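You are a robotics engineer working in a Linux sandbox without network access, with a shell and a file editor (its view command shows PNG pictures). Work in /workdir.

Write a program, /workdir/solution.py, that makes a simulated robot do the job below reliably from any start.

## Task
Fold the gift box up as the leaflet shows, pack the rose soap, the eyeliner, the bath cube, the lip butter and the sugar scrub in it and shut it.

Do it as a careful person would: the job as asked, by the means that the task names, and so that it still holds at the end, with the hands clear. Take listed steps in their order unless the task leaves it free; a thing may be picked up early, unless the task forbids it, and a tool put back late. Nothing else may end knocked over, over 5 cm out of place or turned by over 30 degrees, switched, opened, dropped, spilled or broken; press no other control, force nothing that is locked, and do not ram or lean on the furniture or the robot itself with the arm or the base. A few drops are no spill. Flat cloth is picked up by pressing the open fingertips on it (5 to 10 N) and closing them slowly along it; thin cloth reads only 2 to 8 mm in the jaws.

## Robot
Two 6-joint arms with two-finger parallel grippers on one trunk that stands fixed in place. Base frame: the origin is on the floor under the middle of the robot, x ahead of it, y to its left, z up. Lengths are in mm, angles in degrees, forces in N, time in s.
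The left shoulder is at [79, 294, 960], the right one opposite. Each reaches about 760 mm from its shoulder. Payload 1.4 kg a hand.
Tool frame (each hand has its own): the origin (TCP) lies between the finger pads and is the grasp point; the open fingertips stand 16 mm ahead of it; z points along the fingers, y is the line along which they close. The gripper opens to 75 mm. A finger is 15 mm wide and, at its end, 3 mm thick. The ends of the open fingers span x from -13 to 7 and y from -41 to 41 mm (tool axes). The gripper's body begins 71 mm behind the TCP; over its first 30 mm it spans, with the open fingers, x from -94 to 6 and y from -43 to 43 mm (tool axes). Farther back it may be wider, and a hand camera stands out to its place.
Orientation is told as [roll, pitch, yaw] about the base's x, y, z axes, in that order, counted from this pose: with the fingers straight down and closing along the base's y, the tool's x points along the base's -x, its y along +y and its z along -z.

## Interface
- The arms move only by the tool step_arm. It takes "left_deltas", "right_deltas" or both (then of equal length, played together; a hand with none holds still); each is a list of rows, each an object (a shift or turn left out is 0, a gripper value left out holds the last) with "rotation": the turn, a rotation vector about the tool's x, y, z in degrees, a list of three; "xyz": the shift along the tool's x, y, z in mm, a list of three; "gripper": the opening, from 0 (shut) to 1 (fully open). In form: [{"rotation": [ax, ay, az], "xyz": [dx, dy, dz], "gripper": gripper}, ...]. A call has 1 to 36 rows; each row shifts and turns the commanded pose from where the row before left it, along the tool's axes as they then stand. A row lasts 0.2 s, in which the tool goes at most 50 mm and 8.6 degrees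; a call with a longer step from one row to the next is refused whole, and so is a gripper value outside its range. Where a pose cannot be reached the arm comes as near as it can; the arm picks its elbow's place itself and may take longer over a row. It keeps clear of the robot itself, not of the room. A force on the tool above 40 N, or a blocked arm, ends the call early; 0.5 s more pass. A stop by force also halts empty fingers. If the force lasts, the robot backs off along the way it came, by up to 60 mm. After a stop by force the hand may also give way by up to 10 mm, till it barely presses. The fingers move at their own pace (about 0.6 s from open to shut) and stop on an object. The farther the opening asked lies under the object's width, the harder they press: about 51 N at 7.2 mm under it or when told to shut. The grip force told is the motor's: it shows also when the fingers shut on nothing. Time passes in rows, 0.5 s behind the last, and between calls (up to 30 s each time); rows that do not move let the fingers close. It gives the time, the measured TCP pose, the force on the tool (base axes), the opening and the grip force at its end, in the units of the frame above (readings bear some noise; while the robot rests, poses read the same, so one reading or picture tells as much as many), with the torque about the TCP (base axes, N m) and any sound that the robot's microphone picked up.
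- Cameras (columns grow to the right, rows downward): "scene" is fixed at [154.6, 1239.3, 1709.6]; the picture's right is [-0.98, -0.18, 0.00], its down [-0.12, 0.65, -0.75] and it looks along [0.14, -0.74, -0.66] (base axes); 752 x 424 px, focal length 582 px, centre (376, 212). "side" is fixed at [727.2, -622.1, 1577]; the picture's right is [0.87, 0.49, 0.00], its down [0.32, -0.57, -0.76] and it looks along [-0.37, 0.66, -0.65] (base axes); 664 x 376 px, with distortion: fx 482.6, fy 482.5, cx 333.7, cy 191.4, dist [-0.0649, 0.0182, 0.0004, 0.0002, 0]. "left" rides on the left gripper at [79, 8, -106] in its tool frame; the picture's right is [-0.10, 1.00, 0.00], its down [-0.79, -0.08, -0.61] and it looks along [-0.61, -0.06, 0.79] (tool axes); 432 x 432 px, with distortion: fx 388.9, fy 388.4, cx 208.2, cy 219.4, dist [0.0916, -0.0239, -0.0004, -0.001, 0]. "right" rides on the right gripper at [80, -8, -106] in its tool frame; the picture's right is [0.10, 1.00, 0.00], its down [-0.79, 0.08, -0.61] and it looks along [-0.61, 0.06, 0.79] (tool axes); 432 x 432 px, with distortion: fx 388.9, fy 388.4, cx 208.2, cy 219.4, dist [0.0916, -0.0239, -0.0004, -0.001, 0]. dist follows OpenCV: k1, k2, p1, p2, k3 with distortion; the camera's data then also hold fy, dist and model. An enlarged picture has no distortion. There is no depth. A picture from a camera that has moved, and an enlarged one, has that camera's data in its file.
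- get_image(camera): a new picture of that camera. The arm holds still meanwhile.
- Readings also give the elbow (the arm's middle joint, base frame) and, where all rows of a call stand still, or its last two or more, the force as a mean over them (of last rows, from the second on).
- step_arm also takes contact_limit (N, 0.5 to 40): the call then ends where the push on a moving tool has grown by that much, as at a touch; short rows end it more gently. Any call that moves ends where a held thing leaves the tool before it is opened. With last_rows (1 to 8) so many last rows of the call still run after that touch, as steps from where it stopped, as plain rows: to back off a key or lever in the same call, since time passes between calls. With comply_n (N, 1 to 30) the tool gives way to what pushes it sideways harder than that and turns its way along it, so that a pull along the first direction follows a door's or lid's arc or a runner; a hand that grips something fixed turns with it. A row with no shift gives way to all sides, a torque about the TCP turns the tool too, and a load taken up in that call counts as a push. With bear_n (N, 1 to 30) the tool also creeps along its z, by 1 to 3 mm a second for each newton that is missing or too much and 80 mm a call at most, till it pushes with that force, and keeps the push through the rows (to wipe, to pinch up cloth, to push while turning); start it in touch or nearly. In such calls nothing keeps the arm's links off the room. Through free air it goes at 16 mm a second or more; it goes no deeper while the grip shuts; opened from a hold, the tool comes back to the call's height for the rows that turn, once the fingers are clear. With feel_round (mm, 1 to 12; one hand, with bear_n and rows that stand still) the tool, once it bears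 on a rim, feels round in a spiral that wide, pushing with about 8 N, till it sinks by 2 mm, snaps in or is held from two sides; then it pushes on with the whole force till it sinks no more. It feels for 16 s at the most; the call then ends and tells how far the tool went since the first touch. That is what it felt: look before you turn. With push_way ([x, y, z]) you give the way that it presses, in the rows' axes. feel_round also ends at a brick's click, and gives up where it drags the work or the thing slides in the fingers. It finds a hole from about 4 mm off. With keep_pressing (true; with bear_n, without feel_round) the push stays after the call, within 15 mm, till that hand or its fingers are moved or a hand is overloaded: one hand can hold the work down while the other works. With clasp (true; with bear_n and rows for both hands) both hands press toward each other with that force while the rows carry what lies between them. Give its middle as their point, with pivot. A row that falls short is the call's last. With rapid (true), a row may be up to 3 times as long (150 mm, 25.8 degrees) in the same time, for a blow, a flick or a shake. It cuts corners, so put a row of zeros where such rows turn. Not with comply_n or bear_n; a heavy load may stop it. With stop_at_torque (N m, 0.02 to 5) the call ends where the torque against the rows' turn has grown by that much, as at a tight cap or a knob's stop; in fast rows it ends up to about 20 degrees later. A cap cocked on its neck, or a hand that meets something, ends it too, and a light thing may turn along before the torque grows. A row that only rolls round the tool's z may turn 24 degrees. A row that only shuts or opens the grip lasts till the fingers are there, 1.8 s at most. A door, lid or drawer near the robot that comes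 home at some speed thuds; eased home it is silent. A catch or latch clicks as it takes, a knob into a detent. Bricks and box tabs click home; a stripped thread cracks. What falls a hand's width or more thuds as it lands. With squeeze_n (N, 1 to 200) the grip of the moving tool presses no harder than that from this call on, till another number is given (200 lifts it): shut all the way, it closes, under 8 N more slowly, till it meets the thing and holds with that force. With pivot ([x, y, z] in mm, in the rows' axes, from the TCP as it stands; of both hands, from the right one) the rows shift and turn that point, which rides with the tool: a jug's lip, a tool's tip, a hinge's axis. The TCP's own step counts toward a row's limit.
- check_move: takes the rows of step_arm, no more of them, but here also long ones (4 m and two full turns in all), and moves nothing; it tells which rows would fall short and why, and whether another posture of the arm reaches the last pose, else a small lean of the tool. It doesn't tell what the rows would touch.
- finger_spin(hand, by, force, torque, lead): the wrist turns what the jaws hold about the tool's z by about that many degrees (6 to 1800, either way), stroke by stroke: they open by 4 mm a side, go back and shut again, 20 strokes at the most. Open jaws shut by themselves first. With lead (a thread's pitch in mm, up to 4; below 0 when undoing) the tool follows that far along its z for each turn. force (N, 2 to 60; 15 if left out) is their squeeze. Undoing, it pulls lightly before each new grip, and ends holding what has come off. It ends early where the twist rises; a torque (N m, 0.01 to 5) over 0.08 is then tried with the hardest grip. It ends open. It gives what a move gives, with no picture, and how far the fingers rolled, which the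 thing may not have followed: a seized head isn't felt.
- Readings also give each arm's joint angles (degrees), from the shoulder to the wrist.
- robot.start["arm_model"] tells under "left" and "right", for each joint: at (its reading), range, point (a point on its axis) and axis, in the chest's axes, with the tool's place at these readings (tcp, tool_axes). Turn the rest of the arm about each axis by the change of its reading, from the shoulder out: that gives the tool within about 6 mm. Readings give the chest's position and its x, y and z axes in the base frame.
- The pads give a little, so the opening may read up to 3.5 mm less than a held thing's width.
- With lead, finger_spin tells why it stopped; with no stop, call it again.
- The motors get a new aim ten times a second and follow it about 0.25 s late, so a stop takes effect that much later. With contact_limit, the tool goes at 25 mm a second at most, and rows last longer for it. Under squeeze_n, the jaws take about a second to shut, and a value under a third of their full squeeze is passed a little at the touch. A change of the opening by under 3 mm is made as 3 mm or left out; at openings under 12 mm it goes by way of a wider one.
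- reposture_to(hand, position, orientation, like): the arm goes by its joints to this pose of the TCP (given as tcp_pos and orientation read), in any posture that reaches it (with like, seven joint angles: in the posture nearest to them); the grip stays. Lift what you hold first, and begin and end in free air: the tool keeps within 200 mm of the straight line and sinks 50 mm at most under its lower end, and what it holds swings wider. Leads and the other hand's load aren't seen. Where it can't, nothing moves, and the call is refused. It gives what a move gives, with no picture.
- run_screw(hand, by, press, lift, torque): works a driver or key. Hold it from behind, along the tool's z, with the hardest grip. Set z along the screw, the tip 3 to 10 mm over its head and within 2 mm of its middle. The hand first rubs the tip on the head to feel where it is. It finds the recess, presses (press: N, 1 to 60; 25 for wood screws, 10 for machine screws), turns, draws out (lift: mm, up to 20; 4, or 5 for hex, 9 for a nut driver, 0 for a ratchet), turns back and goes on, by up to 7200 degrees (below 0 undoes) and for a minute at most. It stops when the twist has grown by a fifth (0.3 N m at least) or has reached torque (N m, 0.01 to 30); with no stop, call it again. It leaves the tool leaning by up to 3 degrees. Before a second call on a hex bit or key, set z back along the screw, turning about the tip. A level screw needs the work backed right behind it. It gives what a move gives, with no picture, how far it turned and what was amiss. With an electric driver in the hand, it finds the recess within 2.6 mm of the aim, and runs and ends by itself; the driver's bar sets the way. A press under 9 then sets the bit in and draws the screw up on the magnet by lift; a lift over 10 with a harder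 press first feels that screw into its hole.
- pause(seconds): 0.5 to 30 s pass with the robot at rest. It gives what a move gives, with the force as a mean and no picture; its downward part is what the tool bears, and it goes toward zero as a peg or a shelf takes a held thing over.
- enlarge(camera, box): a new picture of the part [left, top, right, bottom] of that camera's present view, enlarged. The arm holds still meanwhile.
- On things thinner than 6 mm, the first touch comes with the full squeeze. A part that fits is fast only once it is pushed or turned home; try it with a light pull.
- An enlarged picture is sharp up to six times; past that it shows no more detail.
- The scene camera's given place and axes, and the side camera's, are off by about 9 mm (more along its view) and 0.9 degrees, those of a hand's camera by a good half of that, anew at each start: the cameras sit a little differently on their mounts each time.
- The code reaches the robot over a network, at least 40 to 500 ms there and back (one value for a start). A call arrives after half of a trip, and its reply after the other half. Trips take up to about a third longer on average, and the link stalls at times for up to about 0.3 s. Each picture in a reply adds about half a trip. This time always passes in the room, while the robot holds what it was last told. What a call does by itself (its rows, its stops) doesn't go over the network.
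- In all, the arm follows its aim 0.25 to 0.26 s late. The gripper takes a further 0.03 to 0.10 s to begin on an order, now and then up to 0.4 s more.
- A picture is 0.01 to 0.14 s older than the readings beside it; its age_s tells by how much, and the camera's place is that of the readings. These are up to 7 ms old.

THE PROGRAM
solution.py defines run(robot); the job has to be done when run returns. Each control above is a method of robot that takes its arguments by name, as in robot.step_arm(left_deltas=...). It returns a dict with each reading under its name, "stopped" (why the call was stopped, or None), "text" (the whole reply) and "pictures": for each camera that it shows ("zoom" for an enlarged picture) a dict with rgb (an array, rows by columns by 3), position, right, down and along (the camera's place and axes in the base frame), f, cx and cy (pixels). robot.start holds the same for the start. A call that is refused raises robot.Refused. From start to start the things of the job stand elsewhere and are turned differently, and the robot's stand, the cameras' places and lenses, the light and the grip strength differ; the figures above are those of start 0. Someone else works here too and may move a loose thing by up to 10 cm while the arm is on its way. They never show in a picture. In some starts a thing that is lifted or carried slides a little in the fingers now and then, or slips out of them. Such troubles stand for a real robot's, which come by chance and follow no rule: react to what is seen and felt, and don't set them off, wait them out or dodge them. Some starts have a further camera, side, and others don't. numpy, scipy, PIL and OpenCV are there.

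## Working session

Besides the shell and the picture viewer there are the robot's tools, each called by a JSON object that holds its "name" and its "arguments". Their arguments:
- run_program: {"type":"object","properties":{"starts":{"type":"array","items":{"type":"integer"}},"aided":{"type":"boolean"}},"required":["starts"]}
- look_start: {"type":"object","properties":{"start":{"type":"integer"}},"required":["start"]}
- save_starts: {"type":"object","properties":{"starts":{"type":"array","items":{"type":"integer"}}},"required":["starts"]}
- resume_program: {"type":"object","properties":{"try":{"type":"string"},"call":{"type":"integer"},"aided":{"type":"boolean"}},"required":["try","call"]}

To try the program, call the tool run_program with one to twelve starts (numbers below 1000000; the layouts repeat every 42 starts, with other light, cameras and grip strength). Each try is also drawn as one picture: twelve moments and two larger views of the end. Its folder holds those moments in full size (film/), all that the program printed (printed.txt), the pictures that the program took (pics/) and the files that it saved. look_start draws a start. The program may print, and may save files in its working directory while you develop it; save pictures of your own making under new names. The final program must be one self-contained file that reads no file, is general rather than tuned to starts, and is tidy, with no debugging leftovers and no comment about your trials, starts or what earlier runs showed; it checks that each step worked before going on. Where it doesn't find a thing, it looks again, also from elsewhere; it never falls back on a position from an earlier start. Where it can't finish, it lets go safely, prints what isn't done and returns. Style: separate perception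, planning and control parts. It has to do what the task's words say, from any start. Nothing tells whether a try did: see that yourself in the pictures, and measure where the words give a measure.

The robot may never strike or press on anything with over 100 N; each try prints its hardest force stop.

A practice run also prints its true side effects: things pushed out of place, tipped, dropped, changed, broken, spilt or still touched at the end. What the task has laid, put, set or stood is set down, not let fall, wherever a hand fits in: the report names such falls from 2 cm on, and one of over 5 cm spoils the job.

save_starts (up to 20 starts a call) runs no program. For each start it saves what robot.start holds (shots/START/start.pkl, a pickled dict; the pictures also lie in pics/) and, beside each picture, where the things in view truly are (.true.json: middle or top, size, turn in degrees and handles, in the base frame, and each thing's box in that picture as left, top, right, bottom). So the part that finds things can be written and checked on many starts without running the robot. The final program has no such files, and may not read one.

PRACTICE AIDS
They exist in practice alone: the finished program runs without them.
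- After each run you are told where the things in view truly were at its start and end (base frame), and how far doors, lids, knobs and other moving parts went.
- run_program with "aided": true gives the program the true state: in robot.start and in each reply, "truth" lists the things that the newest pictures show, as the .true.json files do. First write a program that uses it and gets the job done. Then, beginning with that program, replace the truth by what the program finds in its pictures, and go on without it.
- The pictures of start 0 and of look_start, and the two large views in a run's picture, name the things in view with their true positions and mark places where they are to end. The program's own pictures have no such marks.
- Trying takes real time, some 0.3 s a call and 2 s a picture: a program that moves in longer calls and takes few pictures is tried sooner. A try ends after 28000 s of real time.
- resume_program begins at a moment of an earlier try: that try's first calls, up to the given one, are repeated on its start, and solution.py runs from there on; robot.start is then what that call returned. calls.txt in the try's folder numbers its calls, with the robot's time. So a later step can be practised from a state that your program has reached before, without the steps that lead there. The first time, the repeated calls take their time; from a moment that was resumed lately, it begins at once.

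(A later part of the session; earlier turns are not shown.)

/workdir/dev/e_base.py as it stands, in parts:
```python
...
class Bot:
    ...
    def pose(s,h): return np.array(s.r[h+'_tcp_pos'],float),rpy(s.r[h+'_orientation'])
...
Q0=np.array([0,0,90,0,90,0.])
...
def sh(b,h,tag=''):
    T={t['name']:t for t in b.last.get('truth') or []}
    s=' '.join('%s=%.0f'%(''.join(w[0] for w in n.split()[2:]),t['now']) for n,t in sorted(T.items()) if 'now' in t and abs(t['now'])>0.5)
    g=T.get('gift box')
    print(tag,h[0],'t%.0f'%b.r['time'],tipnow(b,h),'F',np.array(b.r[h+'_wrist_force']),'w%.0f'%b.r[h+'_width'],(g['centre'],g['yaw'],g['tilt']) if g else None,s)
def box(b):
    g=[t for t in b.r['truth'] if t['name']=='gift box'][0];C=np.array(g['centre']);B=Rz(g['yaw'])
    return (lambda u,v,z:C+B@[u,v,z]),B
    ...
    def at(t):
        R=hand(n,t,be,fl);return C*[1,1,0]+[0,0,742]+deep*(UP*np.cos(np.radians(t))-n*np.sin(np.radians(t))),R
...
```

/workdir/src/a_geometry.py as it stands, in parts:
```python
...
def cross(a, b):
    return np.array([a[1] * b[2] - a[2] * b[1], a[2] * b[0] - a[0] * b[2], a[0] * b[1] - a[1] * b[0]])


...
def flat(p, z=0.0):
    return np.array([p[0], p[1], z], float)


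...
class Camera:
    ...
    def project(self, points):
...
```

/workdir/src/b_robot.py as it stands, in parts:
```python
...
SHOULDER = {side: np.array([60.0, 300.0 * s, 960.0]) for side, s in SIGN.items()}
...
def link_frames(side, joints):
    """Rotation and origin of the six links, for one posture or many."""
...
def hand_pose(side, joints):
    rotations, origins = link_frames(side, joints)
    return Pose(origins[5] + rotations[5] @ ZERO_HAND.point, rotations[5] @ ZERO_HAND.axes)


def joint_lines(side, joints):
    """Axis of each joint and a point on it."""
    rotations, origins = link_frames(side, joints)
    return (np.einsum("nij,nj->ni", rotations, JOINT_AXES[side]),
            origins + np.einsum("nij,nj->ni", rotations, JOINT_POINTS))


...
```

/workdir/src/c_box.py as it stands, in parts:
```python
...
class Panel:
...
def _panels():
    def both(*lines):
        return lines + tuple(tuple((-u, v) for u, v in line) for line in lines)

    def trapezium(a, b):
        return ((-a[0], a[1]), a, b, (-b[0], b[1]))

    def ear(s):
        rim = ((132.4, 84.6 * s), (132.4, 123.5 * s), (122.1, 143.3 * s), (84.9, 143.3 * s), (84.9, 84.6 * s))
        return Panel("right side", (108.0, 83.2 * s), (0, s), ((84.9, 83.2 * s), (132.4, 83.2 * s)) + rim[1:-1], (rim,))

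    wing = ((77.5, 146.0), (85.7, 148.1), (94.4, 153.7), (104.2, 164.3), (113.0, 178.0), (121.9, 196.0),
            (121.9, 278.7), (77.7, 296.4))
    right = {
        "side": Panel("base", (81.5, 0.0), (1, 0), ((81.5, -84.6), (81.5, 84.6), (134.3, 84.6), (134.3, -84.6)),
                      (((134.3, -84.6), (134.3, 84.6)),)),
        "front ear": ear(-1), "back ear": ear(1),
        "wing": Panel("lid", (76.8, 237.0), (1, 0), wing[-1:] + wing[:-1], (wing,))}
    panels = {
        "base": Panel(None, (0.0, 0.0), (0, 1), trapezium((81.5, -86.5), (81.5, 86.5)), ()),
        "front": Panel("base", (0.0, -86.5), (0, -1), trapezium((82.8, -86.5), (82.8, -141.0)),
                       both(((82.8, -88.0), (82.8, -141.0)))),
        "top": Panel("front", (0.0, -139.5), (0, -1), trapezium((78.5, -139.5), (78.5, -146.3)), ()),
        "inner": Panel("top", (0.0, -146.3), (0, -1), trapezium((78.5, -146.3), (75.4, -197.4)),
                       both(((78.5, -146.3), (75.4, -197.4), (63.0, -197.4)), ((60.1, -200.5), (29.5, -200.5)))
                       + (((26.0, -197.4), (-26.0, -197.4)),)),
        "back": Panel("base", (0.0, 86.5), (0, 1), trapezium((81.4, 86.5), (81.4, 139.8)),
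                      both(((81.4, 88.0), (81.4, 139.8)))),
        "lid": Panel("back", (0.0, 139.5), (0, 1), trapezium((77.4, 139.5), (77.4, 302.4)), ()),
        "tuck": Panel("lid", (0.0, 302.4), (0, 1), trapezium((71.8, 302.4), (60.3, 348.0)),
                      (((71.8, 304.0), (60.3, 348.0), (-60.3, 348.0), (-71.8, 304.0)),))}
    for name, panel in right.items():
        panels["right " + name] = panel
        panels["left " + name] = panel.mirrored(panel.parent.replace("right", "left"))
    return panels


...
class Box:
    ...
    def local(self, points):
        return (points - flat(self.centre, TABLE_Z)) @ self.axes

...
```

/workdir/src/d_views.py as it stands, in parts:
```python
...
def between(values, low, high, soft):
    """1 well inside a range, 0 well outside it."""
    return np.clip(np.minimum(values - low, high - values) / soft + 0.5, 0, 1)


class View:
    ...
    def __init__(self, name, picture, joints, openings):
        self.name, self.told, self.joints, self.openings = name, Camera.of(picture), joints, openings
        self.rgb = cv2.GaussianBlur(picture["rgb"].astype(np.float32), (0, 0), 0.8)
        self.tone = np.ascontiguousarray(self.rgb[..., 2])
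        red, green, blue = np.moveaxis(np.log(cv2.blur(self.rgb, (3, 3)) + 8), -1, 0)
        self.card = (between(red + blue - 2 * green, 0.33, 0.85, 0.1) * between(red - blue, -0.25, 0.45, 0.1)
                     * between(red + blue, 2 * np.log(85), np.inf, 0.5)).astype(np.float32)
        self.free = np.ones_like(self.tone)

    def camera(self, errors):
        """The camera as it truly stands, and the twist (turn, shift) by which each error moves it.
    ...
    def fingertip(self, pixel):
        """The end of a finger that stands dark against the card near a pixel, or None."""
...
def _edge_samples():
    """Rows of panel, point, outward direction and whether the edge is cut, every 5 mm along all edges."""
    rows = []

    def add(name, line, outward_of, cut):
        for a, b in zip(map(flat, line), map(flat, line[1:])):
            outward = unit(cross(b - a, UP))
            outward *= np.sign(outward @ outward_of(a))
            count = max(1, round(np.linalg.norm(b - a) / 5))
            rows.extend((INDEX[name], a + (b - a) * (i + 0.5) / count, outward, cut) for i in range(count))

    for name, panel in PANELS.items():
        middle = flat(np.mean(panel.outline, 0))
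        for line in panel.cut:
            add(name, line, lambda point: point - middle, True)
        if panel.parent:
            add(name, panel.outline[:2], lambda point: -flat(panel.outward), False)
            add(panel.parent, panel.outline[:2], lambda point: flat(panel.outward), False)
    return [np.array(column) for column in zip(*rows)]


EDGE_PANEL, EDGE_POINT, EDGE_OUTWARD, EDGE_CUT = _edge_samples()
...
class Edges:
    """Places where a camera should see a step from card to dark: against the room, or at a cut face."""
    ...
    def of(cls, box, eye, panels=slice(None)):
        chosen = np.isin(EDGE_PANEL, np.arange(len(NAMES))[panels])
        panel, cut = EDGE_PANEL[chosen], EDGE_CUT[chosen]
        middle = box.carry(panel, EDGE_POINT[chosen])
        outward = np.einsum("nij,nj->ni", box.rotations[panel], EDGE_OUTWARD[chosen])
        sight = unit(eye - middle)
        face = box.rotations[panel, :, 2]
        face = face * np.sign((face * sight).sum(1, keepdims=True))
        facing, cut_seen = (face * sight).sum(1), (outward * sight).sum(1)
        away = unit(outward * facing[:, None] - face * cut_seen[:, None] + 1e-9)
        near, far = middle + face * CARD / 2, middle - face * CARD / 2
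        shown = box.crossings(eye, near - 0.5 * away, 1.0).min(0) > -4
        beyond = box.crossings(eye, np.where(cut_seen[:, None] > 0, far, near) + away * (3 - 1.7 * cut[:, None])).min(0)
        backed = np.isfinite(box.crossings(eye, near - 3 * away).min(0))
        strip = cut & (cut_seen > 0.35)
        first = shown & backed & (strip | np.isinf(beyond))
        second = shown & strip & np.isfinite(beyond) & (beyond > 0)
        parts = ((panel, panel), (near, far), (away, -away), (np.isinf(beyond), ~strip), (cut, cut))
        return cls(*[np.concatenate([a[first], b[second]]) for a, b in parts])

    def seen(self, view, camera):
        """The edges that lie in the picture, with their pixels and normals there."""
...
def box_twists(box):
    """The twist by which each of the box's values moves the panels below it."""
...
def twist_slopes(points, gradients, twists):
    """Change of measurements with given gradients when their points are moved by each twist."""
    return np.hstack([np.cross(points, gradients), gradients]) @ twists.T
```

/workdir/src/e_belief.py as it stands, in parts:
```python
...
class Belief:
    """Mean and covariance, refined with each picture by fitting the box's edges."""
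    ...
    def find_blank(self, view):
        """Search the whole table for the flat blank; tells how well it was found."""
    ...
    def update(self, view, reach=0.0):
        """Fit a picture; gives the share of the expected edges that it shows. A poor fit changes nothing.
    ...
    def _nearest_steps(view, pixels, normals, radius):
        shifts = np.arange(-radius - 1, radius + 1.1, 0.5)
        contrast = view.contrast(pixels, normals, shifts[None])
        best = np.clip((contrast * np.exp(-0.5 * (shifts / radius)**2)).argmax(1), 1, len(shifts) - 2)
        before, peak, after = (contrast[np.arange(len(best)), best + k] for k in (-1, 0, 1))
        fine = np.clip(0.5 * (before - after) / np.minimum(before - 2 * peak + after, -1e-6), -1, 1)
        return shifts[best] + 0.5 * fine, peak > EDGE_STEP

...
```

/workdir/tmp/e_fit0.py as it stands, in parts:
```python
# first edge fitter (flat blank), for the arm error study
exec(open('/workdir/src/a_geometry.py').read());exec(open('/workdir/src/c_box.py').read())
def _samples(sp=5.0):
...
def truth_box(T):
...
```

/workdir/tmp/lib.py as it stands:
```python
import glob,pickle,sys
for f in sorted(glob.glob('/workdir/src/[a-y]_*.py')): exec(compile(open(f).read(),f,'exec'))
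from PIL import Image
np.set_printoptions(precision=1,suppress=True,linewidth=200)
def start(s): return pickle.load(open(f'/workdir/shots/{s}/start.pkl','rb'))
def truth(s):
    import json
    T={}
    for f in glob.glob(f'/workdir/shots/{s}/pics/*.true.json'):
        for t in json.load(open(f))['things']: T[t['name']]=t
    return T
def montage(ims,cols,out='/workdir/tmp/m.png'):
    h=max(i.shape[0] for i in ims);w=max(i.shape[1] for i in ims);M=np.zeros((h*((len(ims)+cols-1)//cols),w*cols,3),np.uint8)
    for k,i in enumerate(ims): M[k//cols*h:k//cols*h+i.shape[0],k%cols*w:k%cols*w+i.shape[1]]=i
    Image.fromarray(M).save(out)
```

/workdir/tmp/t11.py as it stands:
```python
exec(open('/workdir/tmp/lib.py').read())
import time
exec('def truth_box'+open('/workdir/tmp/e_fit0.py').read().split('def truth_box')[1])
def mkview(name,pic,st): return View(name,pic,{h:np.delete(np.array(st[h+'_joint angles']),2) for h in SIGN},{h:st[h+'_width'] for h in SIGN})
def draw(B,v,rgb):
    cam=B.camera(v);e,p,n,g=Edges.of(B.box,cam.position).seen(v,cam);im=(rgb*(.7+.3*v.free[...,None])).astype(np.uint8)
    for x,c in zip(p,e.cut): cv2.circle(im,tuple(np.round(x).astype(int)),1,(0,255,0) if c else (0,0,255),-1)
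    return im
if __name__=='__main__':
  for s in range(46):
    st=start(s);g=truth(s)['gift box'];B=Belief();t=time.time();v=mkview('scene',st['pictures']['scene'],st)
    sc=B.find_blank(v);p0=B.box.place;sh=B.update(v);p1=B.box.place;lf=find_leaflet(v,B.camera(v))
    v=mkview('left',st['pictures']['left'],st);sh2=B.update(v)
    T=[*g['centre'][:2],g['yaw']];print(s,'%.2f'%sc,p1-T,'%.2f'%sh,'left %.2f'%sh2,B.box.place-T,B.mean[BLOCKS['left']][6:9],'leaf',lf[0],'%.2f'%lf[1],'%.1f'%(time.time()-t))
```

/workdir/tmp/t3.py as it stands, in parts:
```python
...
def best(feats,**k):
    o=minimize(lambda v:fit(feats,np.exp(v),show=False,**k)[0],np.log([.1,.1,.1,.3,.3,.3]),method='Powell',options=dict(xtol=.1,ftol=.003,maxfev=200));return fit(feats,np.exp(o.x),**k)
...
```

```bash
cd /workdir; cat > tmp/t12.py <<'E'
exec(open('/workdir/tmp/t11.py').read().split('if __name__')[0])
ft=Belief._fingertip_terms
for s in (18,28,9):
  S=pickle.load(open(f'/workdir/runs/022_start{s}/snaps.pkl','rb'));T=truth_box(S[0]['truth']).place;st=start(s)
  for mode in (0,1):
    Belief._fingertip_terms=ft if mode else (lambda s,v,c,t,x:(0,0))
    B=Belief();v=mkview('scene',st['pictures']['scene'],st);B.find_blank(v);B.update(v);sh=[]
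    for x in S[2:]:
        if x['tag']!='free': continue
        v=mkview(x['h'],x['pic'],x['st']);sh.append(B.update(v))
    sd=np.sqrt(np.diag(B.covariance))
    print(s,mode,B.box.place-T,sd[:3],(np.array(sh)*10).astype(int))
    for h in SIGN: print('    ',h,B.mean[BLOCKS[h]],sd[BLOCKS[h]])
M={h:[] for h in SIGN}
for s in range(46):
    st=start(s)
    for h in SIGN:
        v=mkview(h,st['pictures'][h],st);pose=hand_pose(h,v.joints[h]);r=[]
        for jaw in(-1,1):
            px=v.told.project(pose.at((FINGERTIP+Y*37.5)*[1,jaw,1]));f=v.fingertip(px);r+=[np.nan]*2 if f is None else list(f-px)
        M[h].append(r)
for h in SIGN: print(h,np.nanmean(M[h],0),np.nanstd(M[h],0),np.isfinite(M[h]).sum(0))
E
python tmp/t12.py 2>&1 | grep -v Warn
```

```text
  for h in SIGN: print(h,np.nanmean(M[h],0),np.nanstd(M[h],0),np.isfinite(M[h]).sum(0))
  var = nanvar(a, axis=axis, dtype=dtype, out=out, ddof=ddof,
18 0 [ -1.  -10.3  -1. ] [1.1 1.5 0.2] [ 7  6  0 10 10 10 10 10 10  9 10  9 10  9 10  9  9 10 10 10 10  8  9 10 10]
     left [ 1.  -0.5  0.6 -2.1 -0.8  3.9  0.4  1.   7.9 -0.1  0.2  0. ] [0.3 0.2 0.3 0.3 0.1 0.4 1.1 1.  1.  0.2 0.3 0.3]
     right [-2.   0.   0.3  2.9  1.1  1.4  2.2  0.1 -3.2  0.1  0.2  0. ] [0.2 0.4 0.7 0.6 0.3 0.5 1.4 1.3 1.9 0.3 0.3 0.4]
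18 1 [  0.8 -10.9  -1.2] [1.  1.5 0.2] [ 7  7  0  9 10 10 10 10 10  8 10 10 10 10 10 10  9 10 10 10  9  9  9 10  9]
     left [ 1.  -0.6 -0.3 -1.2 -0.8  3.9  0.4 -2.8 11.8 -0.4  0.3  0.2] [0.3 0.2 0.3 0.2 0.1 0.3 0.5 0.5 0.6 0.2 0.2 0.2]
     right [-2.1  0.1 -0.   3.1  1.2  1.6  2.8 -0.8 -3.2  0.   0.1 -0.1] [0.2 0.4 0.6 0.6 0.3 0.5 1.2 1.  1.7 0.2 0.3 0.4]
28 0 [-5.  -0.8  0.9] [0.8 1.2 0.2] [10 10  8 10  9  9 10 10 10 10  6  9  9  9 10  9  9 10 10  5  9  8 10 10 10]
     left [-0.8 -0.9  0.6  0.4 -1.   4.1  1.2 -4.1  0.3 -0.7 -0.1 -0.3] [0.2 0.3 0.3 0.3 0.2 0.4 1.  0.9 1.1 0.2 0.3 0.3]
     right [-0.2 -0.9  1.1 -0.5 -0.6 -0.6  2.1  1.   3.1  0.1  0.1 -0.1] [0.2 0.4 0.7 0.5 0.3 0.4 1.2 1.  1.6 0.2 0.3 0.3]
28 1 [-4.5 -0.1  0.9] [0.8 1.2 0.2] [10 10  8 10  9  9 10 10 10 10  6  9  9  9 10  9  9 10 10  4  9  8 10 10 10]
     left [-0.9 -0.9  0.5  0.5 -0.9  4.   0.5 -4.7  0.7 -0.8  0.  -0.3] [0.2 0.2 0.3 0.3 0.2 0.3 0.7 0.5 0.7 0.2 0.2 0.2]
     right [-0.1 -0.7  0.4 -0.  -0.7 -0.5  2.2 -1.1  4.   0.2  0.1 -0.2] [0.2 0.4 0.6 0.4 0.3 0.4 0.8 0.7 1.1 0.2 0.3 0.3]
9 0 [ 6.5 -1.7 -0.4] [1.1 1.7 0.2] [ 8 10 10 10  9 10 10 10 10 10 10  9  8 10  9  9  9  9  9  9  9  9 10  9  9]
     left [-0.4 -0.5  0.2 -2.8 -1.5  1.1  0.3  2.8  5.6 -0.1  0.3  0.2] [0.2 0.3 0.4 0.3 0.1 0.4 0.9 0.8 1.2 0.1 0.2 0.3]
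     right [-0.4 -0.5  0.1 -2.  -0.2  1.3 -1.3 -2.7 -4.8 -0.5  0.1  0.2] [0.2 0.4 0.6 0.4 0.2 0.5 1.2 1.1 1.3 0.2 0.3 0.3]
9 1 [ 8.3 -2.9 -0.6] [1.  1.7 0.2] [ 8 10 10 10  9 10 10 10 10 10 10  9  8 10  9  9  9  9  9  9  9  9 10  9  9]
     left [-0.4 -0.6 -0.6 -2.1 -1.5  0.9  0.2  0.1  8.7 -0.2  0.3  0.2] [0.2 0.2 0.3 0.2 0.1 0.3 0.6 0.4 0.7 0.1 0.2 0.2]
     right [-0.6 -0.4  0.  -2.  -0.1  1.4 -1.3 -2.7 -4.6 -0.5  0.1  0.2] [0.2 0.4 0.6 0.4 0.2 0.5 1.2 1.1 1.3 0.2 0.3 0.3]
left [ 4.5 -4.6  3.2  3.4] [7.7 9.7 7.9 6.8] [ 4  4 31 31]
right [ nan  nan -8.4 -3.3] [nan nan  0.  0.] [0 0 1 1]
```

```bash
cd /workdir; cat > tmp/t13.py <<'E'
exec(open('/workdir/tmp/t11.py').read().split('if __name__')[0])
s=18
S=pickle.load(open(f'/workdir/runs/022_start{s}/snaps.pkl','rb'));T=truth_box(S[0]['truth']).place;st=start(s)
B=Belief();v=mkview('scene',st['pictures']['scene'],st);B.find_blank(v);B.update(v);ims=[]
for x in S[2:14]:
    v=mkview(x['h'],x['pic'],x['st']);sh=B.update(v);ims.append(draw(B,v,x['pic']['rgb']));print('%.2f'%sh,B.box.place-T,B.mean[BLOCKS[x['h']]])
montage(ims,4)
E
python tmp/t13.py
```

```text
0.77 [-5.3  0.5 -0.4] [-0.7 -0.1  0.4  1.8  0.6  2.2  2.6 -1.5 -3.9  0.1  0.2  0.1]
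0.73 [-6.7  0.5 -0.4] [-0.8 -0.3  0.5  2.1  0.5  2.2  2.8 -1.6 -2.9  0.1  0.2  0.1]
0.00 [-6.7  0.5 -0.4] [-0.8 -0.3  0.5  2.1  0.5  2.2  2.8 -1.6 -2.9  0.1  0.2  0.1]
0.93 [-7.9  0.7 -0.5] [-0.7 -0.4  0.6  2.2  0.4  2.3  2.9 -1.6 -2.7  0.1  0.2  0.1]
1.00 [-7.4  1.4 -0.5] [-0.7 -0.2  0.1  2.5  0.6  2.3  3.3 -1.5 -1.1  0.1  0.3  0. ]
1.00 [-7.5  1.1 -0.5] [-0.8 -0.2  0.   2.7  0.6  2.3  3.3 -1.5 -1.   0.1  0.3  0. ]
1.00 [-9.2 -1.4 -0.6] [-0.8 -0.1 -0.1  3.4  0.7  2.3  3.3 -1.7 -1.  -0.   0.2  0. ]
1.00 [-9.6 -1.6 -0.6] [-0.8 -0.1 -0.2  3.5  0.8  2.4  3.3 -1.8 -1.2 -0.1  0.2 -0. ]
1.00 [-10.   -1.9  -0.7] [-0.7  0.2 -0.4  3.7  0.7  2.4  3.  -2.  -2.  -0.2  0.2  0. ]
0.89 [-8.5 -2.1 -0.8] [ 0.   0.3  0.9 -1.8 -1.5  1.9 -0.4  0.8  3.3 -0.1  0.1  0. ]
1.00 [-3.2 -4.3 -1.2] [-0.3 -0.5 -0.3 -0.9 -0.8  2.   2.  -1.6  9.6 -0.4 -0.   0.1]
1.00 [-1.4 -6.  -1.3] [-0.3 -0.  -0.7 -0.7 -1.2  1.9  0.6 -2.1 11.1 -0.3  0.2 -0. ]
```

View /workdir/tmp/m.png

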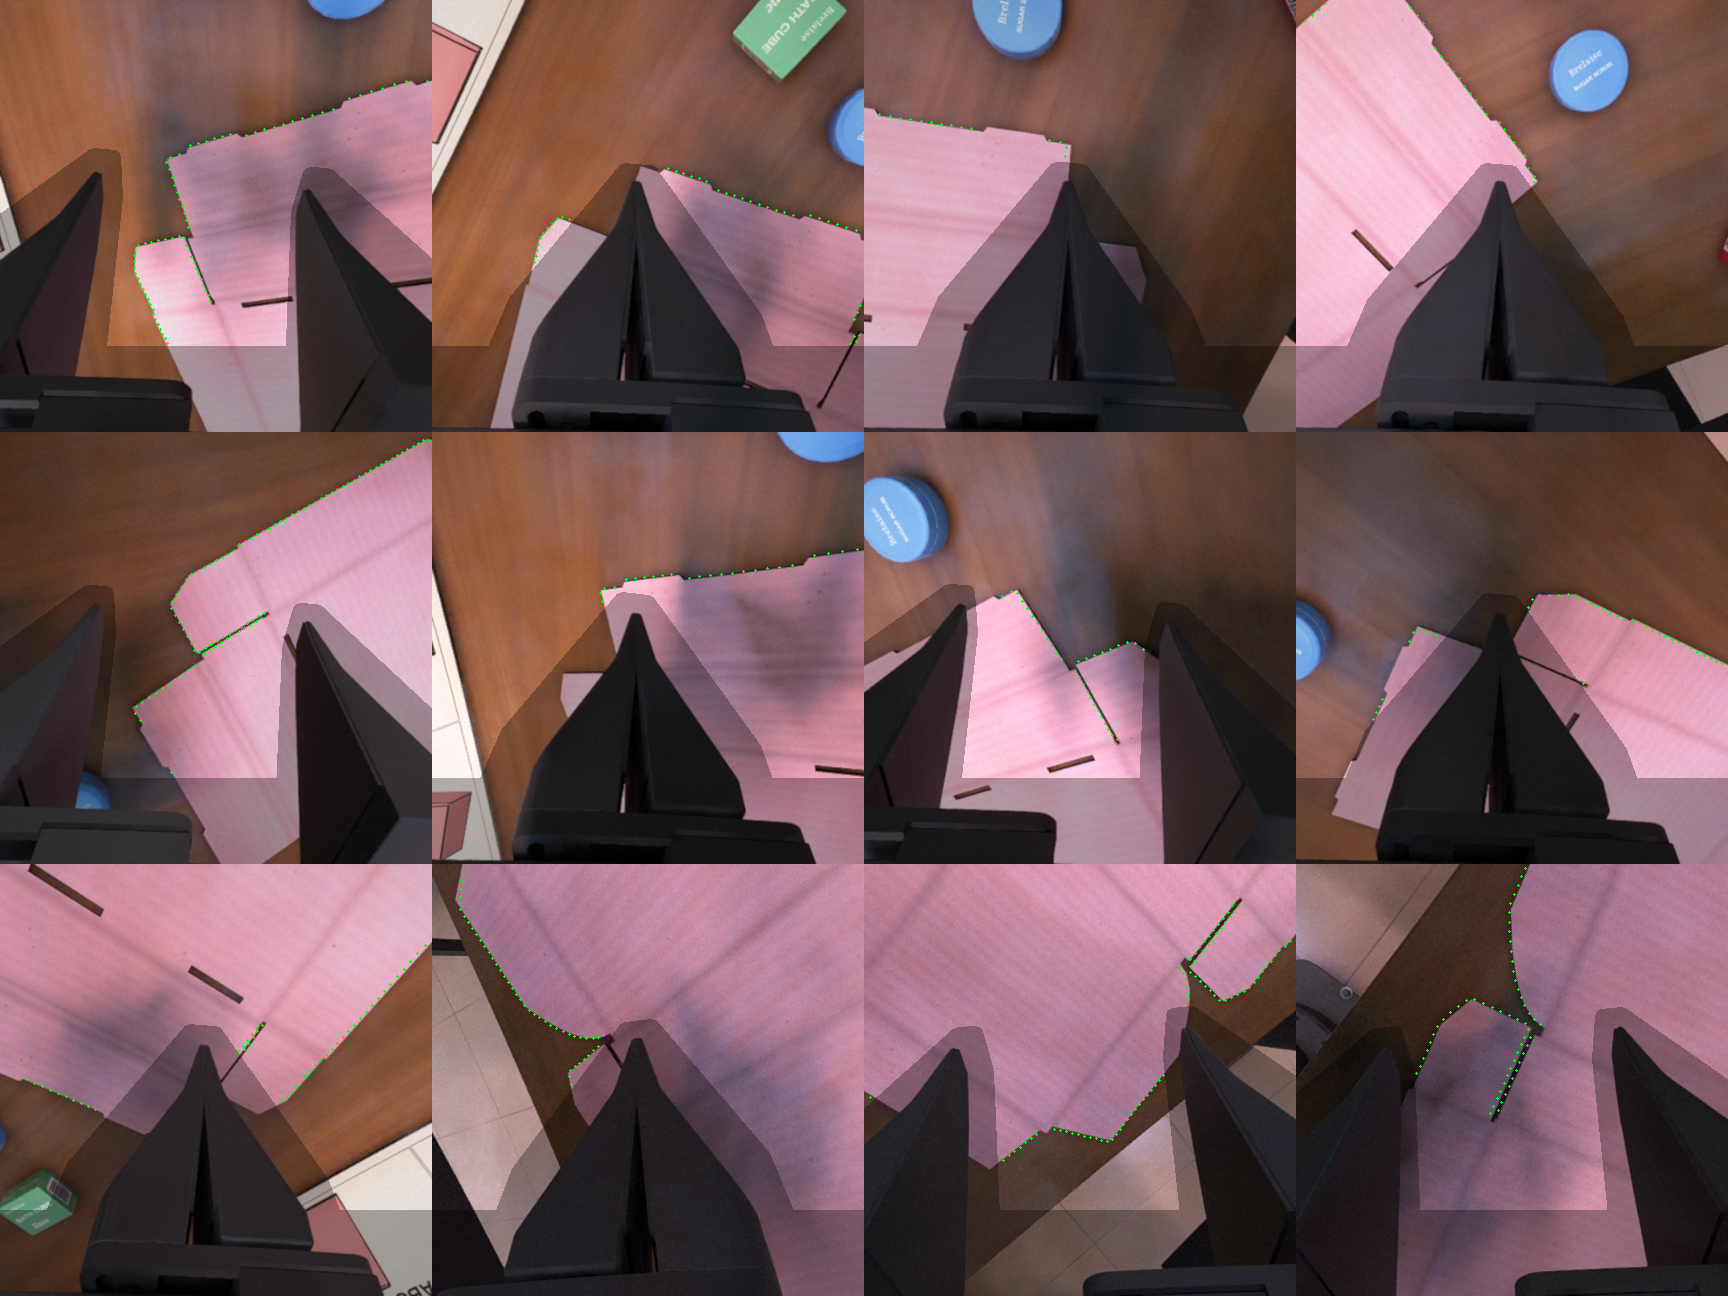

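```bash
cd /workdir; python - <<'E'
s=open('src/d_views.py').read()
s=s.replace('''        self.card = (between(red + blue - 2 * green, 0.33, 0.85, 0.1) * between(red - blue, -0.25, 0.45, 0.1)
                     * between(red + blue, 2 * np.log(85), np.inf, 0.5)).astype(np.float32)''','''        glare = np.clip((blue - np.log(215)) / np.log(255 / 215), 0, 1) * (red > np.log(245))
        self.card = (between(red + blue - 2 * green, 0.33 - 0.2 * glare, 0.85, 0.1) * between(red - blue, -0.25, 0.45, 0.1)
                     * between(red + blue, 2 * np.log(85), np.inf, 0.5)).astype(np.float32)''')
s=s.replace('''            add(panel.parent, panel.outline[:2], lambda point: flat(panel.outward), False)
''','''            add(panel.parent, panel.outline[:2], lambda point: flat(panel.outward), False)
    for slot in SLOTS:
        add("base", slot + slot[:1], lambda point: flat(np.mean(slot, 0)) - point, True)
''')
s=s.replace('''        strip = cut & (cut_seen > 0.35)
        first = shown & backed & (strip | np.isinf(beyond))
        second = shown & strip & np.isfinite(beyond) & (beyond > 0)''','''        slot = cut & (panel == INDEX["base"])
        strip = cut & (cut_seen > 0.35)
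        first = shown & backed & (strip | slot | np.isinf(beyond))
        second = shown & strip & ~slot & np.isfinite(beyond) & (beyond > 0)''')
open('src/d_views.py','w').write(s)
E
cat > tmp/t14.py <<'E'
exec(open('/workdir/tmp/t11.py').read().split('if __name__')[0])
np.set_printoptions(precision=2)
JOINT_PLAY*=0.01;FIXED_PLAY*=.01;ARM_SPREAD=[1,2,2,3,2,3,6,6,8,1,1,1]
Belief._fingertip_terms=lambda s,v,c,t,x:(0,0)
import os
D=[]
if not os.path.exists('/workdir/tmp/outl.pkl'):
  for s in (18,28,9):
    S=pickle.load(open(f'/workdir/runs/022_start{s}/snaps.pkl','rb'));T=truth_box(S[0]['truth']).place
    for x in S:
        if x['tag'] in('free','zoom'): D.append((x['h'],x['pic'],x.get('st',S[2]['st']),T))
  for s in range(46):
    st=start(s);g=truth(s)['gift box'];D.append(('left',st['pictures']['left'],st,[*g['centre'][:2],g['yaw']]))
  O=[]
  for h,pic,st,T in D:
    B=Belief();B.mean[:3]=T;B.covariance[:BOX_VALUES,:BOX_VALUES]=np.eye(BOX_VALUES)*1e-4
    if h not in SIGN: st={k:v for k,v in st.items()}
    v=mkview(h,pic,st)
    if h not in SIGN: v.mask_robot=lambda *a:None
    sh=B.update(v,20)
    if sh<.8: continue
    cam,tw=v.camera(B.mean[BLOCKS[h]]);box=B.box;e,p,n,g=Edges.of(box,cam.position).seen(v,cam)
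    if len(p)<70: continue
    off,f=B._nearest_steps(v,p,n,4);loc=box.local(e.points);out=np.array([EDGE_OUTWARD[np.argmin(np.linalg.norm(EDGE_POINT[:,:2]-l[:2],axis=1)+1e3*(EDGE_PANEL!=k)+1e3*~EDGE_CUT)] for l,k in zip(loc,e.panel)])
    k=f&e.cut&(loc[:,2]>2);O.append(dict(off=off[k],loc=loc[k],out=out[k],gain=(g*(out@box.axes.T)).sum(1)[k],J=-twist_slopes(e.points,g,tw[-6:])[k],panel=e.panel[k]))
  pickle.dump(O,open('/workdir/tmp/outl.pkl','wb'))
O=pickle.load(open('/workdir/tmp/outl.pkl','rb'));print(len(O))
segs=[]
for nm,p in PANELS.items():
    for l in (p.cut if nm!='base' else [SLOTS[0]+SLOTS[0][:1]]):
        if 'left' not in nm: segs+=[(nm,np.array(a),np.array(b)) for a,b in zip(l,l[1:]) if a[0]+b[0]>=0]
def seg(l,k):
    nm=NAMES[k].replace('left','right');q=np.array([abs(l[0]),l[1]]);best=None
    for i,(n,a,b) in enumerate(segs):
        if n==nm:
            t=np.clip((q-a)@(b-a)/((b-a)@(b-a)),0,1);d=np.linalg.norm(a+t*(b-a)-q)
            if best is None or d<best[0]: best=(d,i,t)
    return best[1:]
n=2*len(segs)+1;H=np.eye(n)*1;r=np.zeros(n);cnt=np.zeros(len(segs))
for o in O:
    A=np.zeros((len(o['off']),n))
    for j,(l,k) in enumerate(zip(o['loc'],o['panel'])):
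        i,t=seg(l,k);A[j,2*i]=(1-t)*o['gain'][j];A[j,2*i+1]=t*o['gain'][j];cnt[i]+=1
    A[:,-1]=1;o['A']=A
x=np.zeros(n)
for it in range(6):
    H=np.eye(n)*2;r=np.zeros(n);E=[]
    for o in O:
        J=o['J'];w=o.get('w',np.ones(len(J)));Q=np.linalg.inv(J.T@(J*w[:,None])+np.diag([.02]*3+[1]*3));W=np.diag(w)-(J*w[:,None])@Q@(J*w[:,None]).T
        H+=o['A'].T@W@o['A'];r+=o['A'].T@W@o['off'];e=o['off']-o['A']@x;e=e-J@Q@J.T@(w*e);o['w']=1/(1+(e/.6)**2);E.append(e)
    x=np.linalg.solve(H,r);print('rms',np.median(abs(np.concatenate(E)))*1.48)
for i,(nm,a,b) in enumerate(segs): print(nm,a,b,x[2*i:2*i+2],int(cnt[i]))
print('bias px',x[-1])
E
rm -f tmp/outl.pkl; python tmp/t14.py; python - <<'E'
import pickle
S=pickle.load(open('/workdir/runs/022_start18/snaps.pkl','rb'));T={}
for x in S:
    for t in x['truth']: T[t['name']]=t
for k,t in T.items():
    if 'left' not in k and 'box' in k: print(k,t['size'])
E
```

```text
84
rms 0.2994700522098177
rms 0.17364700289477442
rms 0.1737720873626773
rms 0.17107096447804987
rms 0.1708088191707746
rms 0.1698037948348757
base [ 26.2 -82.6] [ 63.3 -82.6] [0.91 0.88] 832
base [ 63.3 -82.6] [ 63.3 -77.6] [0.76 0.76] 119
base [ 63.3 -77.6] [ 26.2 -77.6] [0.4 0.4] 831
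base [ 26.2 -77.6] [ 26.2 -82.6] [0.56 0.56] 116
front [ 82.8 -88. ] [  82.8 -141. ] [-0.12  0.01] 671
inner [  78.5 -146.3] [  75.4 -197.4] [0.49 0.63] 889
inner [  75.4 -197.4] [  63.  -197.4] [0.03 0.08] 167
inner [  60.1 -200.5] [  29.5 -200.5] [-0.07 -0.09] 72
inner [  26.  -197.4] [ -26.  -197.4] [0.04 0.02] 429
back [81.4 88. ] [ 81.4 139.8] [0.32 0.34] 456
tuck [ 71.8 304. ] [ 60.3 348. ] [0.3  0.15] 146
tuck [ 60.3 348. ] [-60.3 348. ] [-0.69 -0.7 ] 171
right side [134.3 -84.6] [134.3  84.6] [0.21 0.41] 2624
right front ear [132.4 -84.6] [ 132.4 -123.5] [0.21 0.18] 762
right front ear [ 132.4 -123.5] [ 122.1 -143.3] [-0.06  0.29] 368
right front ear [ 122.1 -143.3] [  84.9 -143.3] [0.05 0.04] 676
right front ear [  84.9 -143.3] [ 84.9 -84.6] [0.31 0.34] 1124
right back ear [132.4  84.6] [132.4 123.5] [0.37 0.43] 343
right back ear [132.4 123.5] [122.1 143.3] [0.22 0.65] 132
right back ear [122.1 143.3] [ 84.9 143.3] [0.49 0.47] 225
right back ear [ 84.9 143.3] [84.9 84.6] [0.71 0.64] 583
right wing [ 77.5 146. ] [ 85.7 148.1] [0.28 0.48] 74
right wing [ 85.7 148.1] [ 94.4 153.7] [0.56 0.45] 65
right wing [ 94.4 153.7] [104.2 164.3] [0.55 0.38] 88
right wing [104.2 164.3] [113. 178.] [0.34 0.38] 74
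right wing [113. 178.] [121.9 196. ] [0.33 0.47] 94
right wing [121.9 196. ] [121.9 278.7] [0.32 0.14] 351
right wing [121.9 278.7] [ 77.7 296.4] [-0.12 -0.14] 171
bias px -0.1825043800588716
gift box [163.0, 173.0, 3.0]
gift box inside [136.0, 136.0]Traceback (most recent call last):
  File "<stdin>", line 6, in <module>
KeyError: 'size'
```

```bash
cd /workdir; python - <<'E'
s=open('src/c_box.py').read()
for a,b in [("132.4","132.7"),("122.1, 143.3","122.4, 143.3"),("143.3","143.5"),("84.9","84.4"),("134.3","134.6"),("75.4","76.0"),
 ("trapezium((78.5, -146.3)","trapezium((79.0, -146.3)"),("both(((78.5, -146.3)","both(((79.0, -146.3)"),("trapezium((78.5, -139.5), (78.5, -146.3))","trapezium((79.0, -139.5), (79.0, -146.3))"),("81.4","81.7"),("71.8","72.1"),("60.3, 348.0","60.5, 347.3"),
 ("((77.5, 146.0), (85.7, 148.1), (94.4, 153.7), (104.2, 164.3), (113.0, 178.0), (121.9, 196.0),\n            (121.9, 278.7), (77.7, 296.4))","((77.6, 145.7), (85.9, 147.7), (94.7, 153.3), (104.6, 164.0), (113.3, 177.8), (122.2, 195.8),\n            (122.2, 278.6), (77.6, 296.3))"),
 ("26.2","26.8"),("63.3","62.5"),("-82.6","-81.7"),("-77.6","-78.0")]:
    assert a in s,a
    s=s.replace(a,b)
open('src/c_box.py','w').write(s)
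s=open('src/e_belief.py').read()
s=s.replace("return shifts[best] + 0.5 * fine, peak","return shifts[best] + 0.5 * fine + 0.2, peak")
open('src/e_belief.py','w').write(s)
E
python tmp/t12.py 2>&1 | grep -v Warn | head -20
```

```text
  for h in SIGN: print(h,np.nanmean(M[h],0),np.nanstd(M[h],0),np.isfinite(M[h]).sum(0))
  var = nanvar(a, axis=axis, dtype=dtype, out=out, ddof=ddof,
18 0 [ -1.5 -11.1  -1.2] [1.  1.3 0.2] [ 8  6  9 10 10 10 10 10 10  8 10 10 10  9 10  9  9 10 10 10 10 10  9 10 10]
     left [ 1.1 -0.6  0.6 -2.  -0.8  3.8  0.4  0.7  9.3 -0.1  0.3  0.1] [0.2 0.2 0.3 0.3 0.1 0.4 1.  1.  1.  0.2 0.3 0.3]
     right [-2.1 -0.1  0.3  3.1  1.   1.5  1.9 -0.7 -3.7  0.1  0.2  0. ] [0.2 0.4 0.6 0.5 0.3 0.4 1.1 1.1 1.6 0.2 0.3 0.3]
18 1 [ -0.  -11.4  -1.3] [0.9 1.3 0.2] [ 8  6  9 10 10 10 10 10 10  8 10 10 10 10 10 10  9 10 10 10 10 10  9 10  9]
     left [ 1.1 -0.7 -0.2 -1.2 -0.8  3.9  0.4 -2.9 12.1 -0.5  0.3  0.2] [0.2 0.2 0.3 0.2 0.1 0.3 0.5 0.5 0.6 0.2 0.2 0.2]
     right [-2.2  0.1  0.1  3.2  1.   1.5  2.4 -1.1 -3.8  0.   0.1  0. ] [0.2 0.4 0.6 0.5 0.3 0.4 1.  0.9 1.5 0.2 0.3 0.3]
28 0 [-4.8 -0.3  1. ] [0.8 1.2 0.1] [10 10 10 10  9  9 10 10 10 10  6  9  9  9 10  9  9 10 10  5  9  8 10 10 10]
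     left [-0.8 -1.1  0.9  0.1 -0.9  4.1  1.4 -3.4  0.5 -0.6 -0.1 -0.3] [0.2 0.2 0.3 0.3 0.2 0.4 1.  0.8 1.  0.2 0.3 0.3]
     right [-0.2 -1.   1.1 -0.5 -0.8 -0.9  1.5  0.8  4.7  0.3  0.  -0.1] [0.2 0.4 0.6 0.4 0.2 0.4 1.2 0.9 1.5 0.2 0.3 0.3]
28 1 [-4.5  0.4  1. ] [0.7 1.2 0.1] [10 10 10 10  9  9 10 10 10 10  6  9  9  9 10  9  9 10 10  5  9  8 10 10 10]
     left [-0.9 -1.1  0.7  0.4 -0.9  4.   0.6 -4.5  1.  -0.7 -0.  -0.4] [0.2 0.2 0.3 0.2 0.2 0.3 0.7 0.5 0.7 0.2 0.2 0.2]
     right [-0.2 -0.6  0.3 -0.1 -1.  -0.7  2.1 -1.1  4.7  0.3  0.  -0.2] [0.2 0.3 0.6 0.4 0.2 0.4 0.8 0.6 1.  0.2 0.3 0.3]
9 0 [ 7.  -2.  -0.3] [1.  1.6 0.2] [ 9  9 10 10  9 10 10 10 10 10 10 10  9 10 10  9  9  9  9  9  9 10 10  9  9]
     left [-0.4 -0.7  0.4 -2.9 -1.5  1.1  0.3  3.   6.4 -0.1  0.3  0.2] [0.2 0.2 0.4 0.3 0.1 0.4 0.9 0.7 1.1 0.1 0.2 0.3]
     right [-0.5 -0.6  0.2 -2.  -0.3  1.2 -1.6 -2.7 -5.2 -0.5  0.1  0.2] [0.2 0.3 0.6 0.4 0.2 0.4 1.  1.  1.1 0.2 0.3 0.3]
9 1 [ 8.8 -3.2 -0.6] [1.  1.6 0.2] [ 9  9 10 10  9 10 10 10 10 10 10  9  9 10 10  9  9  9  9  9  9 10 10  9  9]
     left [-0.4 -0.7 -0.4 -2.2 -1.5  0.9  0.3  0.3  9.1 -0.1  0.2  0.2] [0.2 0.2 0.3 0.2 0.1 0.3 0.6 0.4 0.7 0.1 0.2 0.2]
     right [-0.7 -0.5  0.1 -2.  -0.3  1.3 -1.5 -2.8 -5.  -0.5  0.1  0.2] [0.2 0.3 0.6 0.4 0.2 0.4 1.  1.  1.1 0.2 0.3 0.3]
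```

```bash
cd /workdir; cat > tmp/t15.py <<'E'
exec(open('/workdir/tmp/t11.py').read().split('if __name__')[0])
JOINT_PLAY*=0.01;ARM_SPREAD=[1,2,2,3,2,3,6,6,8,1,1,1]
Belief._fingertip_terms=lambda s,v,c,t,x:(0,0)
OUT=[]
for s in (18,28,9):
    S=pickle.load(open(f'/workdir/runs/022_start{s}/snaps.pkl','rb'));T=truth_box(S[0]['truth']).place;prev={}
    for x in S:
        if x['tag']!='free': continue
        h=x['h'];B=Belief();B.mean[:3]=T;B.covariance[:BOX_VALUES,:BOX_VALUES]=np.eye(BOX_VALUES)*1e-4
        v=mkview(h,x['pic'],x['st']);sh=B.update(v,20);q=v.joints[h];d=np.sign(q-prev.get(h,q));prev[h]=q
        if sh<.8: continue
        cam,tw=v.camera(B.mean[BLOCKS[h]]);e,p,n,g=Edges.of(B.box,cam.position).seen(v,cam)
        off,f=B._nearest_steps(v,p,n,3);k=f&(abs(off)<1)
        J=-twist_slopes(e.points,g,tw)[k];y=off[k]+J@B.mean[BLOCKS[h]]
        Jb=twist_slopes(e.points,g,box_twists(B.box)[:3])[k]
        Jt=-twist_slopes(e.points,g,np.array([[0,0,0,*a] for a in np.eye(3)]+[np.radians([*a,*cross(SHOULDER[h],a)]) for a in np.eye(3)]))[k]
        Q,R=np.linalg.qr(J[:,6:]);sg=.7
        OUT.append(dict(s=s,h=h,q=q,dir=d,J=Q.T@J/sg,y=Q.T@y/sg,Jb=Q.T@Jb/sg,Jt=Q.T@Jt/sg,sag=sag(h,q)))
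pickle.dump(OUT,open('/workdir/tmp/fits2.pkl','wb'));print(len(OUT))
E
python tmp/t15.py; cat > tmp/t16.py <<'E'
import pickle,numpy as np
from scipy.optimize import minimize
np.set_printoptions(precision=2,suppress=True,linewidth=200)
D=pickle.load(open('/workdir/tmp/fits2.pkl','rb'));G=sorted({(d['s'],d['h']) for d in D})
def fit(per,shared,noise,show=False):
    per=[(lambda d:d['J'],[.7,1.2,1.6,2.7,1.2,2.5,2.5,3.5,4.5,.4,.4,.4]),(lambda d:d['Jb'],[.4,.4,.15])]+per
    pp=np.concatenate([p for _,p in per]);ps=np.concatenate([[]]+[p for _,p in shared]);P=np.concatenate([ps]+[pp]*len(G));n=len(P);A=[];b=[];ld=0
    for d in D:
        C=np.eye(6)+d['J'][:,:6]@np.diag(noise**2)@d['J'][:,:6].T;L=np.linalg.cholesky(np.linalg.inv(C)).T;ld+=np.linalg.slogdet(C)[1]
        a=np.zeros((6,n));g=G.index((d['s'],d['h']))
        if shared: a[:,:len(ps)]=np.hstack([f(d) for f,_ in shared])
        a[:,len(ps)+g*len(pp):len(ps)+(g+1)*len(pp)]=np.hstack([f(d) for f,_ in per]);A.append(L@a);b.append(L@d['y'])
    A=np.vstack(A)*P;b=np.concatenate(b);H=A.T@A+np.eye(n);x=np.linalg.solve(H,A.T@b);r=A@x-b
    nll=r@r+x@x+ld+np.linalg.slogdet(H)[1];x=x*P
    if show: print('%s nll %.0f chi %.2f'%(show,nll,np.mean(r**2)),'noise',noise,'shared',x[:len(ps)])
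    return nll,x[len(ps):].reshape(len(G),-1)
def best(name,per,shared=[]):
    o=minimize(lambda v:fit(per,shared,np.exp(v))[0],np.log([.1]*6),method='L-BFGS-B',options=dict(maxiter=8));return fit(per,shared,np.exp(o.x),name)[1]
Jq=lambda d:d['J'][:,:6];Q0=np.array([20,50,80,20,90,0])
sc=lambda k,s:[(lambda d:Jq(d)*np.sin(k*np.radians(d['q'])),[s]*6),(lambda d:Jq(d)*np.cos(k*np.radians(d['q'])),[s]*6)]
if __name__=='__main__':
  best('base',[])
  print(best('gain',[(lambda d:Jq(d)*(d['q']-Q0)/100,[1]*6)])[:,15:])
  best('sin1',sc(1,.5));best('sin2',sc(2,.3));best('sin4',sc(4,.15))
  print(best('mount',[(lambda d:d['Jt'],[2,2,2,.3,.3,.3])])[:,15:])
  best('dir',[],[(lambda d:Jq(d)*d['dir'],[.3]*6)])
  best('sag',[],[(lambda d:Jq(d)*d['sag'],[1]*6)])
E
time python tmp/t16.py
```

```text
69
base nll 1889 chi 0.82 noise [0.14 0.17 0.23 0.13 0.3  0.14] shared []
gain nll 1843 chi 0.75 noise [0.09 0.15 0.07 0.13 0.18 0.26] shared []
[[ 1.36 -0.11 -1.04  0.41  0.83 -0.23]
 [ 0.68  0.26 -0.42 -0.36 -0.32 -0.21]
 [ 0.78  0.63 -0.91 -0.47 -0.63 -0.3 ]
 [-2.09 -0.37  0.21 -0.33 -0.32 -0.07]
 [-0.7  -0.36 -0.13 -0.46  1.7   0.06]
 [ 0.11 -0.71 -0.54 -0.82 -0.21 -0.05]]
sin1 nll 1846 chi 0.74 noise [0.09 0.15 0.05 0.13 0.18 0.26] shared []
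sin2 nll 1848 chi 0.72 noise [0.1  0.15 0.04 0.12 0.17 0.28] shared []
sin4 nll 1868 chi 0.73 noise [0.08 0.16 0.13 0.12 0.2  0.21] shared []
mount nll 1555 chi 0.71 noise [0.09 0.04 0.02 0.09 0.09 0.07] shared []
[[-9.35  2.15  0.9   0.16 -0.72  0.06]
 [-3.41 -1.92  1.46 -0.47 -0.16  0.01]
 [-5.16  4.73 -0.75  0.19 -0.5   0.01]
 [ 8.13  1.09 -1.53 -0.29 -0.56 -0.1 ]
 [ 4.76  4.38 -2.73  0.02 -1.02  0.  ]
 [-1.52  1.86 -1.83 -0.41 -0.42 -0.1 ]]
dir nll 1890 chi 0.81 noise [0.13 0.17 0.24 0.12 0.32 0.09] shared [ 0.01 -0.07 -0.11 -0.06  0.05 -0.11]
sag nll 1894 chi 0.81 noise [0.14 0.18 0.23 0.13 0.3  0.14] shared [ 0.   -0.22  0.62 -0.09 -0.29  0.  ]
real	0m3.053s
user	0m5.640s
sys	0m0.167s
```

```bash
cd /workdir; cat > tmp/t17.py <<'E'
exec(open('/workdir/tmp/t16.py').read().split('if __name__')[0])
exec(open('/workdir/src/a_geometry.py').read());exec(open('/workdir/src/b_robot.py').read())
for d in D:
    R,o=link_frames(d['h'],d['q']);Js=d['Jt'][:,:3];Jr=d['Jt'][:,3:];_,P=joint_lines(d['h'],d['q'])
    d['S']=[Js@R[i] for i in range(6)]
    d['R']=[np.stack([Jr@a+Js@np.radians(np.cross(P[i]-SHOULDER[d['h']],a)) for a in R[i].T],1) for i in range(6)]
sh=lambda s:(lambda d:d['Jt'][:,:3],s);ro=lambda s:(lambda d:d['Jt'][:,3:5],[s]*2)
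best('shift',[sh([5,5,2])]);best('rot',[ro(.5)]);print(best('both',[sh([5,5,2]),ro(.5)]))
M=[sh([5,5,2]),ro(.4)]
best('shared',M,[(lambda d:d['Jt'],[3,3,3,.5,.5,.1])])
best('sag',M,[(lambda d:Jq(d)*d['sag'],[1]*6)])
best('dir',M,[(lambda d:Jq(d)*d['dir'],[.1]*6)])
best('gain',M+[(lambda d:Jq(d)*(d['q']-Q0)/100,[.3]*6)])
for s in(.5,1.5): best('links shift %s'%s,M+[((lambda d,i=i:d['S'][i]),[s]*3) for i in range(5)])
for s in(.1,.3): best('links rot %s'%s,M+[((lambda d,i=i:d['R'][i]),[s]*3) for i in range(5)])
E
time python tmp/t17.py
```

```text
shift nll 1616 chi 0.70 noise [0.08 0.1  0.04 0.1  0.22 0.13] shared []
rot nll 1852 chi 0.82 noise [0.14 0.13 0.18 0.15 0.18 0.13] shared []
both nll 1488 chi 0.71 noise [0.09 0.03 0.01 0.08 0.08 0.05] shared []
[[ -0.51   0.33  -0.23  -2.72  -1.77   1.28   0.55   2.45   8.25  -0.02   0.28   0.16   0.07  -0.01  -0.05 -10.53   1.71   0.81   0.14  -0.82]
 [  0.06  -0.77   0.38  -2.38  -0.68   1.41  -1.86  -2.87  -4.43  -0.46   0.23   0.37   0.03   0.01   0.01  -4.27  -2.07   1.5   -0.59  -0.17]
 [ -0.01  -0.18   0.07  -1.84  -1.06   4.05   0.1    0.66  11.09   0.09   0.38   0.17   0.04  -0.03   0.01  -5.77   5.29  -0.92   0.15  -0.63]
 [ -0.18   0.72  -0.96   4.01   0.34   2.45   2.15  -2.21  -5.12  -0.31   0.19   0.08  -0.08   0.    -0.08  13.04  -0.34  -2.46  -0.28  -0.62]
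 [  0.18   0.17   0.08   0.78  -0.96   4.11   1.15  -3.46   0.58  -0.73  -0.06  -0.32  -0.03  -0.04   0.05   5.36   5.76  -3.14   0.01  -1.12]
 [ -0.78  -0.57   0.19  -0.01  -1.19  -0.58   1.38   0.15   4.46   0.22   0.13  -0.04   0.02  -0.02   0.07  -2.35   2.95  -1.65  -0.45  -0.49]]
shared nll 1480 chi 0.72 noise [0.09 0.03 0.01 0.08 0.08 0.05] shared [-0.66  1.52 -1.63 -0.1  -0.71 -0.01]
sag nll 1478 chi 0.68 noise [0.1  0.03 0.01 0.08 0.05 0.04] shared [0.   0.21 0.16 0.42 1.12 0.  ]
dir nll 1484 chi 0.68 noise [0.08 0.03 0.01 0.09 0.08 0.01] shared [-0.04 -0.03 -0.01 -0.02 -0.03 -0.05]
gain nll 1500 chi 0.66 noise [0.09 0.03 0.01 0.09 0.07 0.02] shared []
links shift 0.5 nll 1495 chi 0.68 noise [0.09 0.03 0.01 0.08 0.08 0.06] shared []
links shift 1.5 nll 1516 chi 0.65 noise [0.09 0.03 0.01 0.08 0.07 0.07] shared []
links rot 0.1 nll 1488 chi 0.67 noise [0.08 0.03 0.01 0.09 0.09 0.03] shared []
links rot 0.3 nll 1503 chi 0.61 noise [0.07 0.03 0.01 0.08 0.09 0.02] shared []
real	0m4.238s
user	0m8.023s
sys	0m0.119s
```

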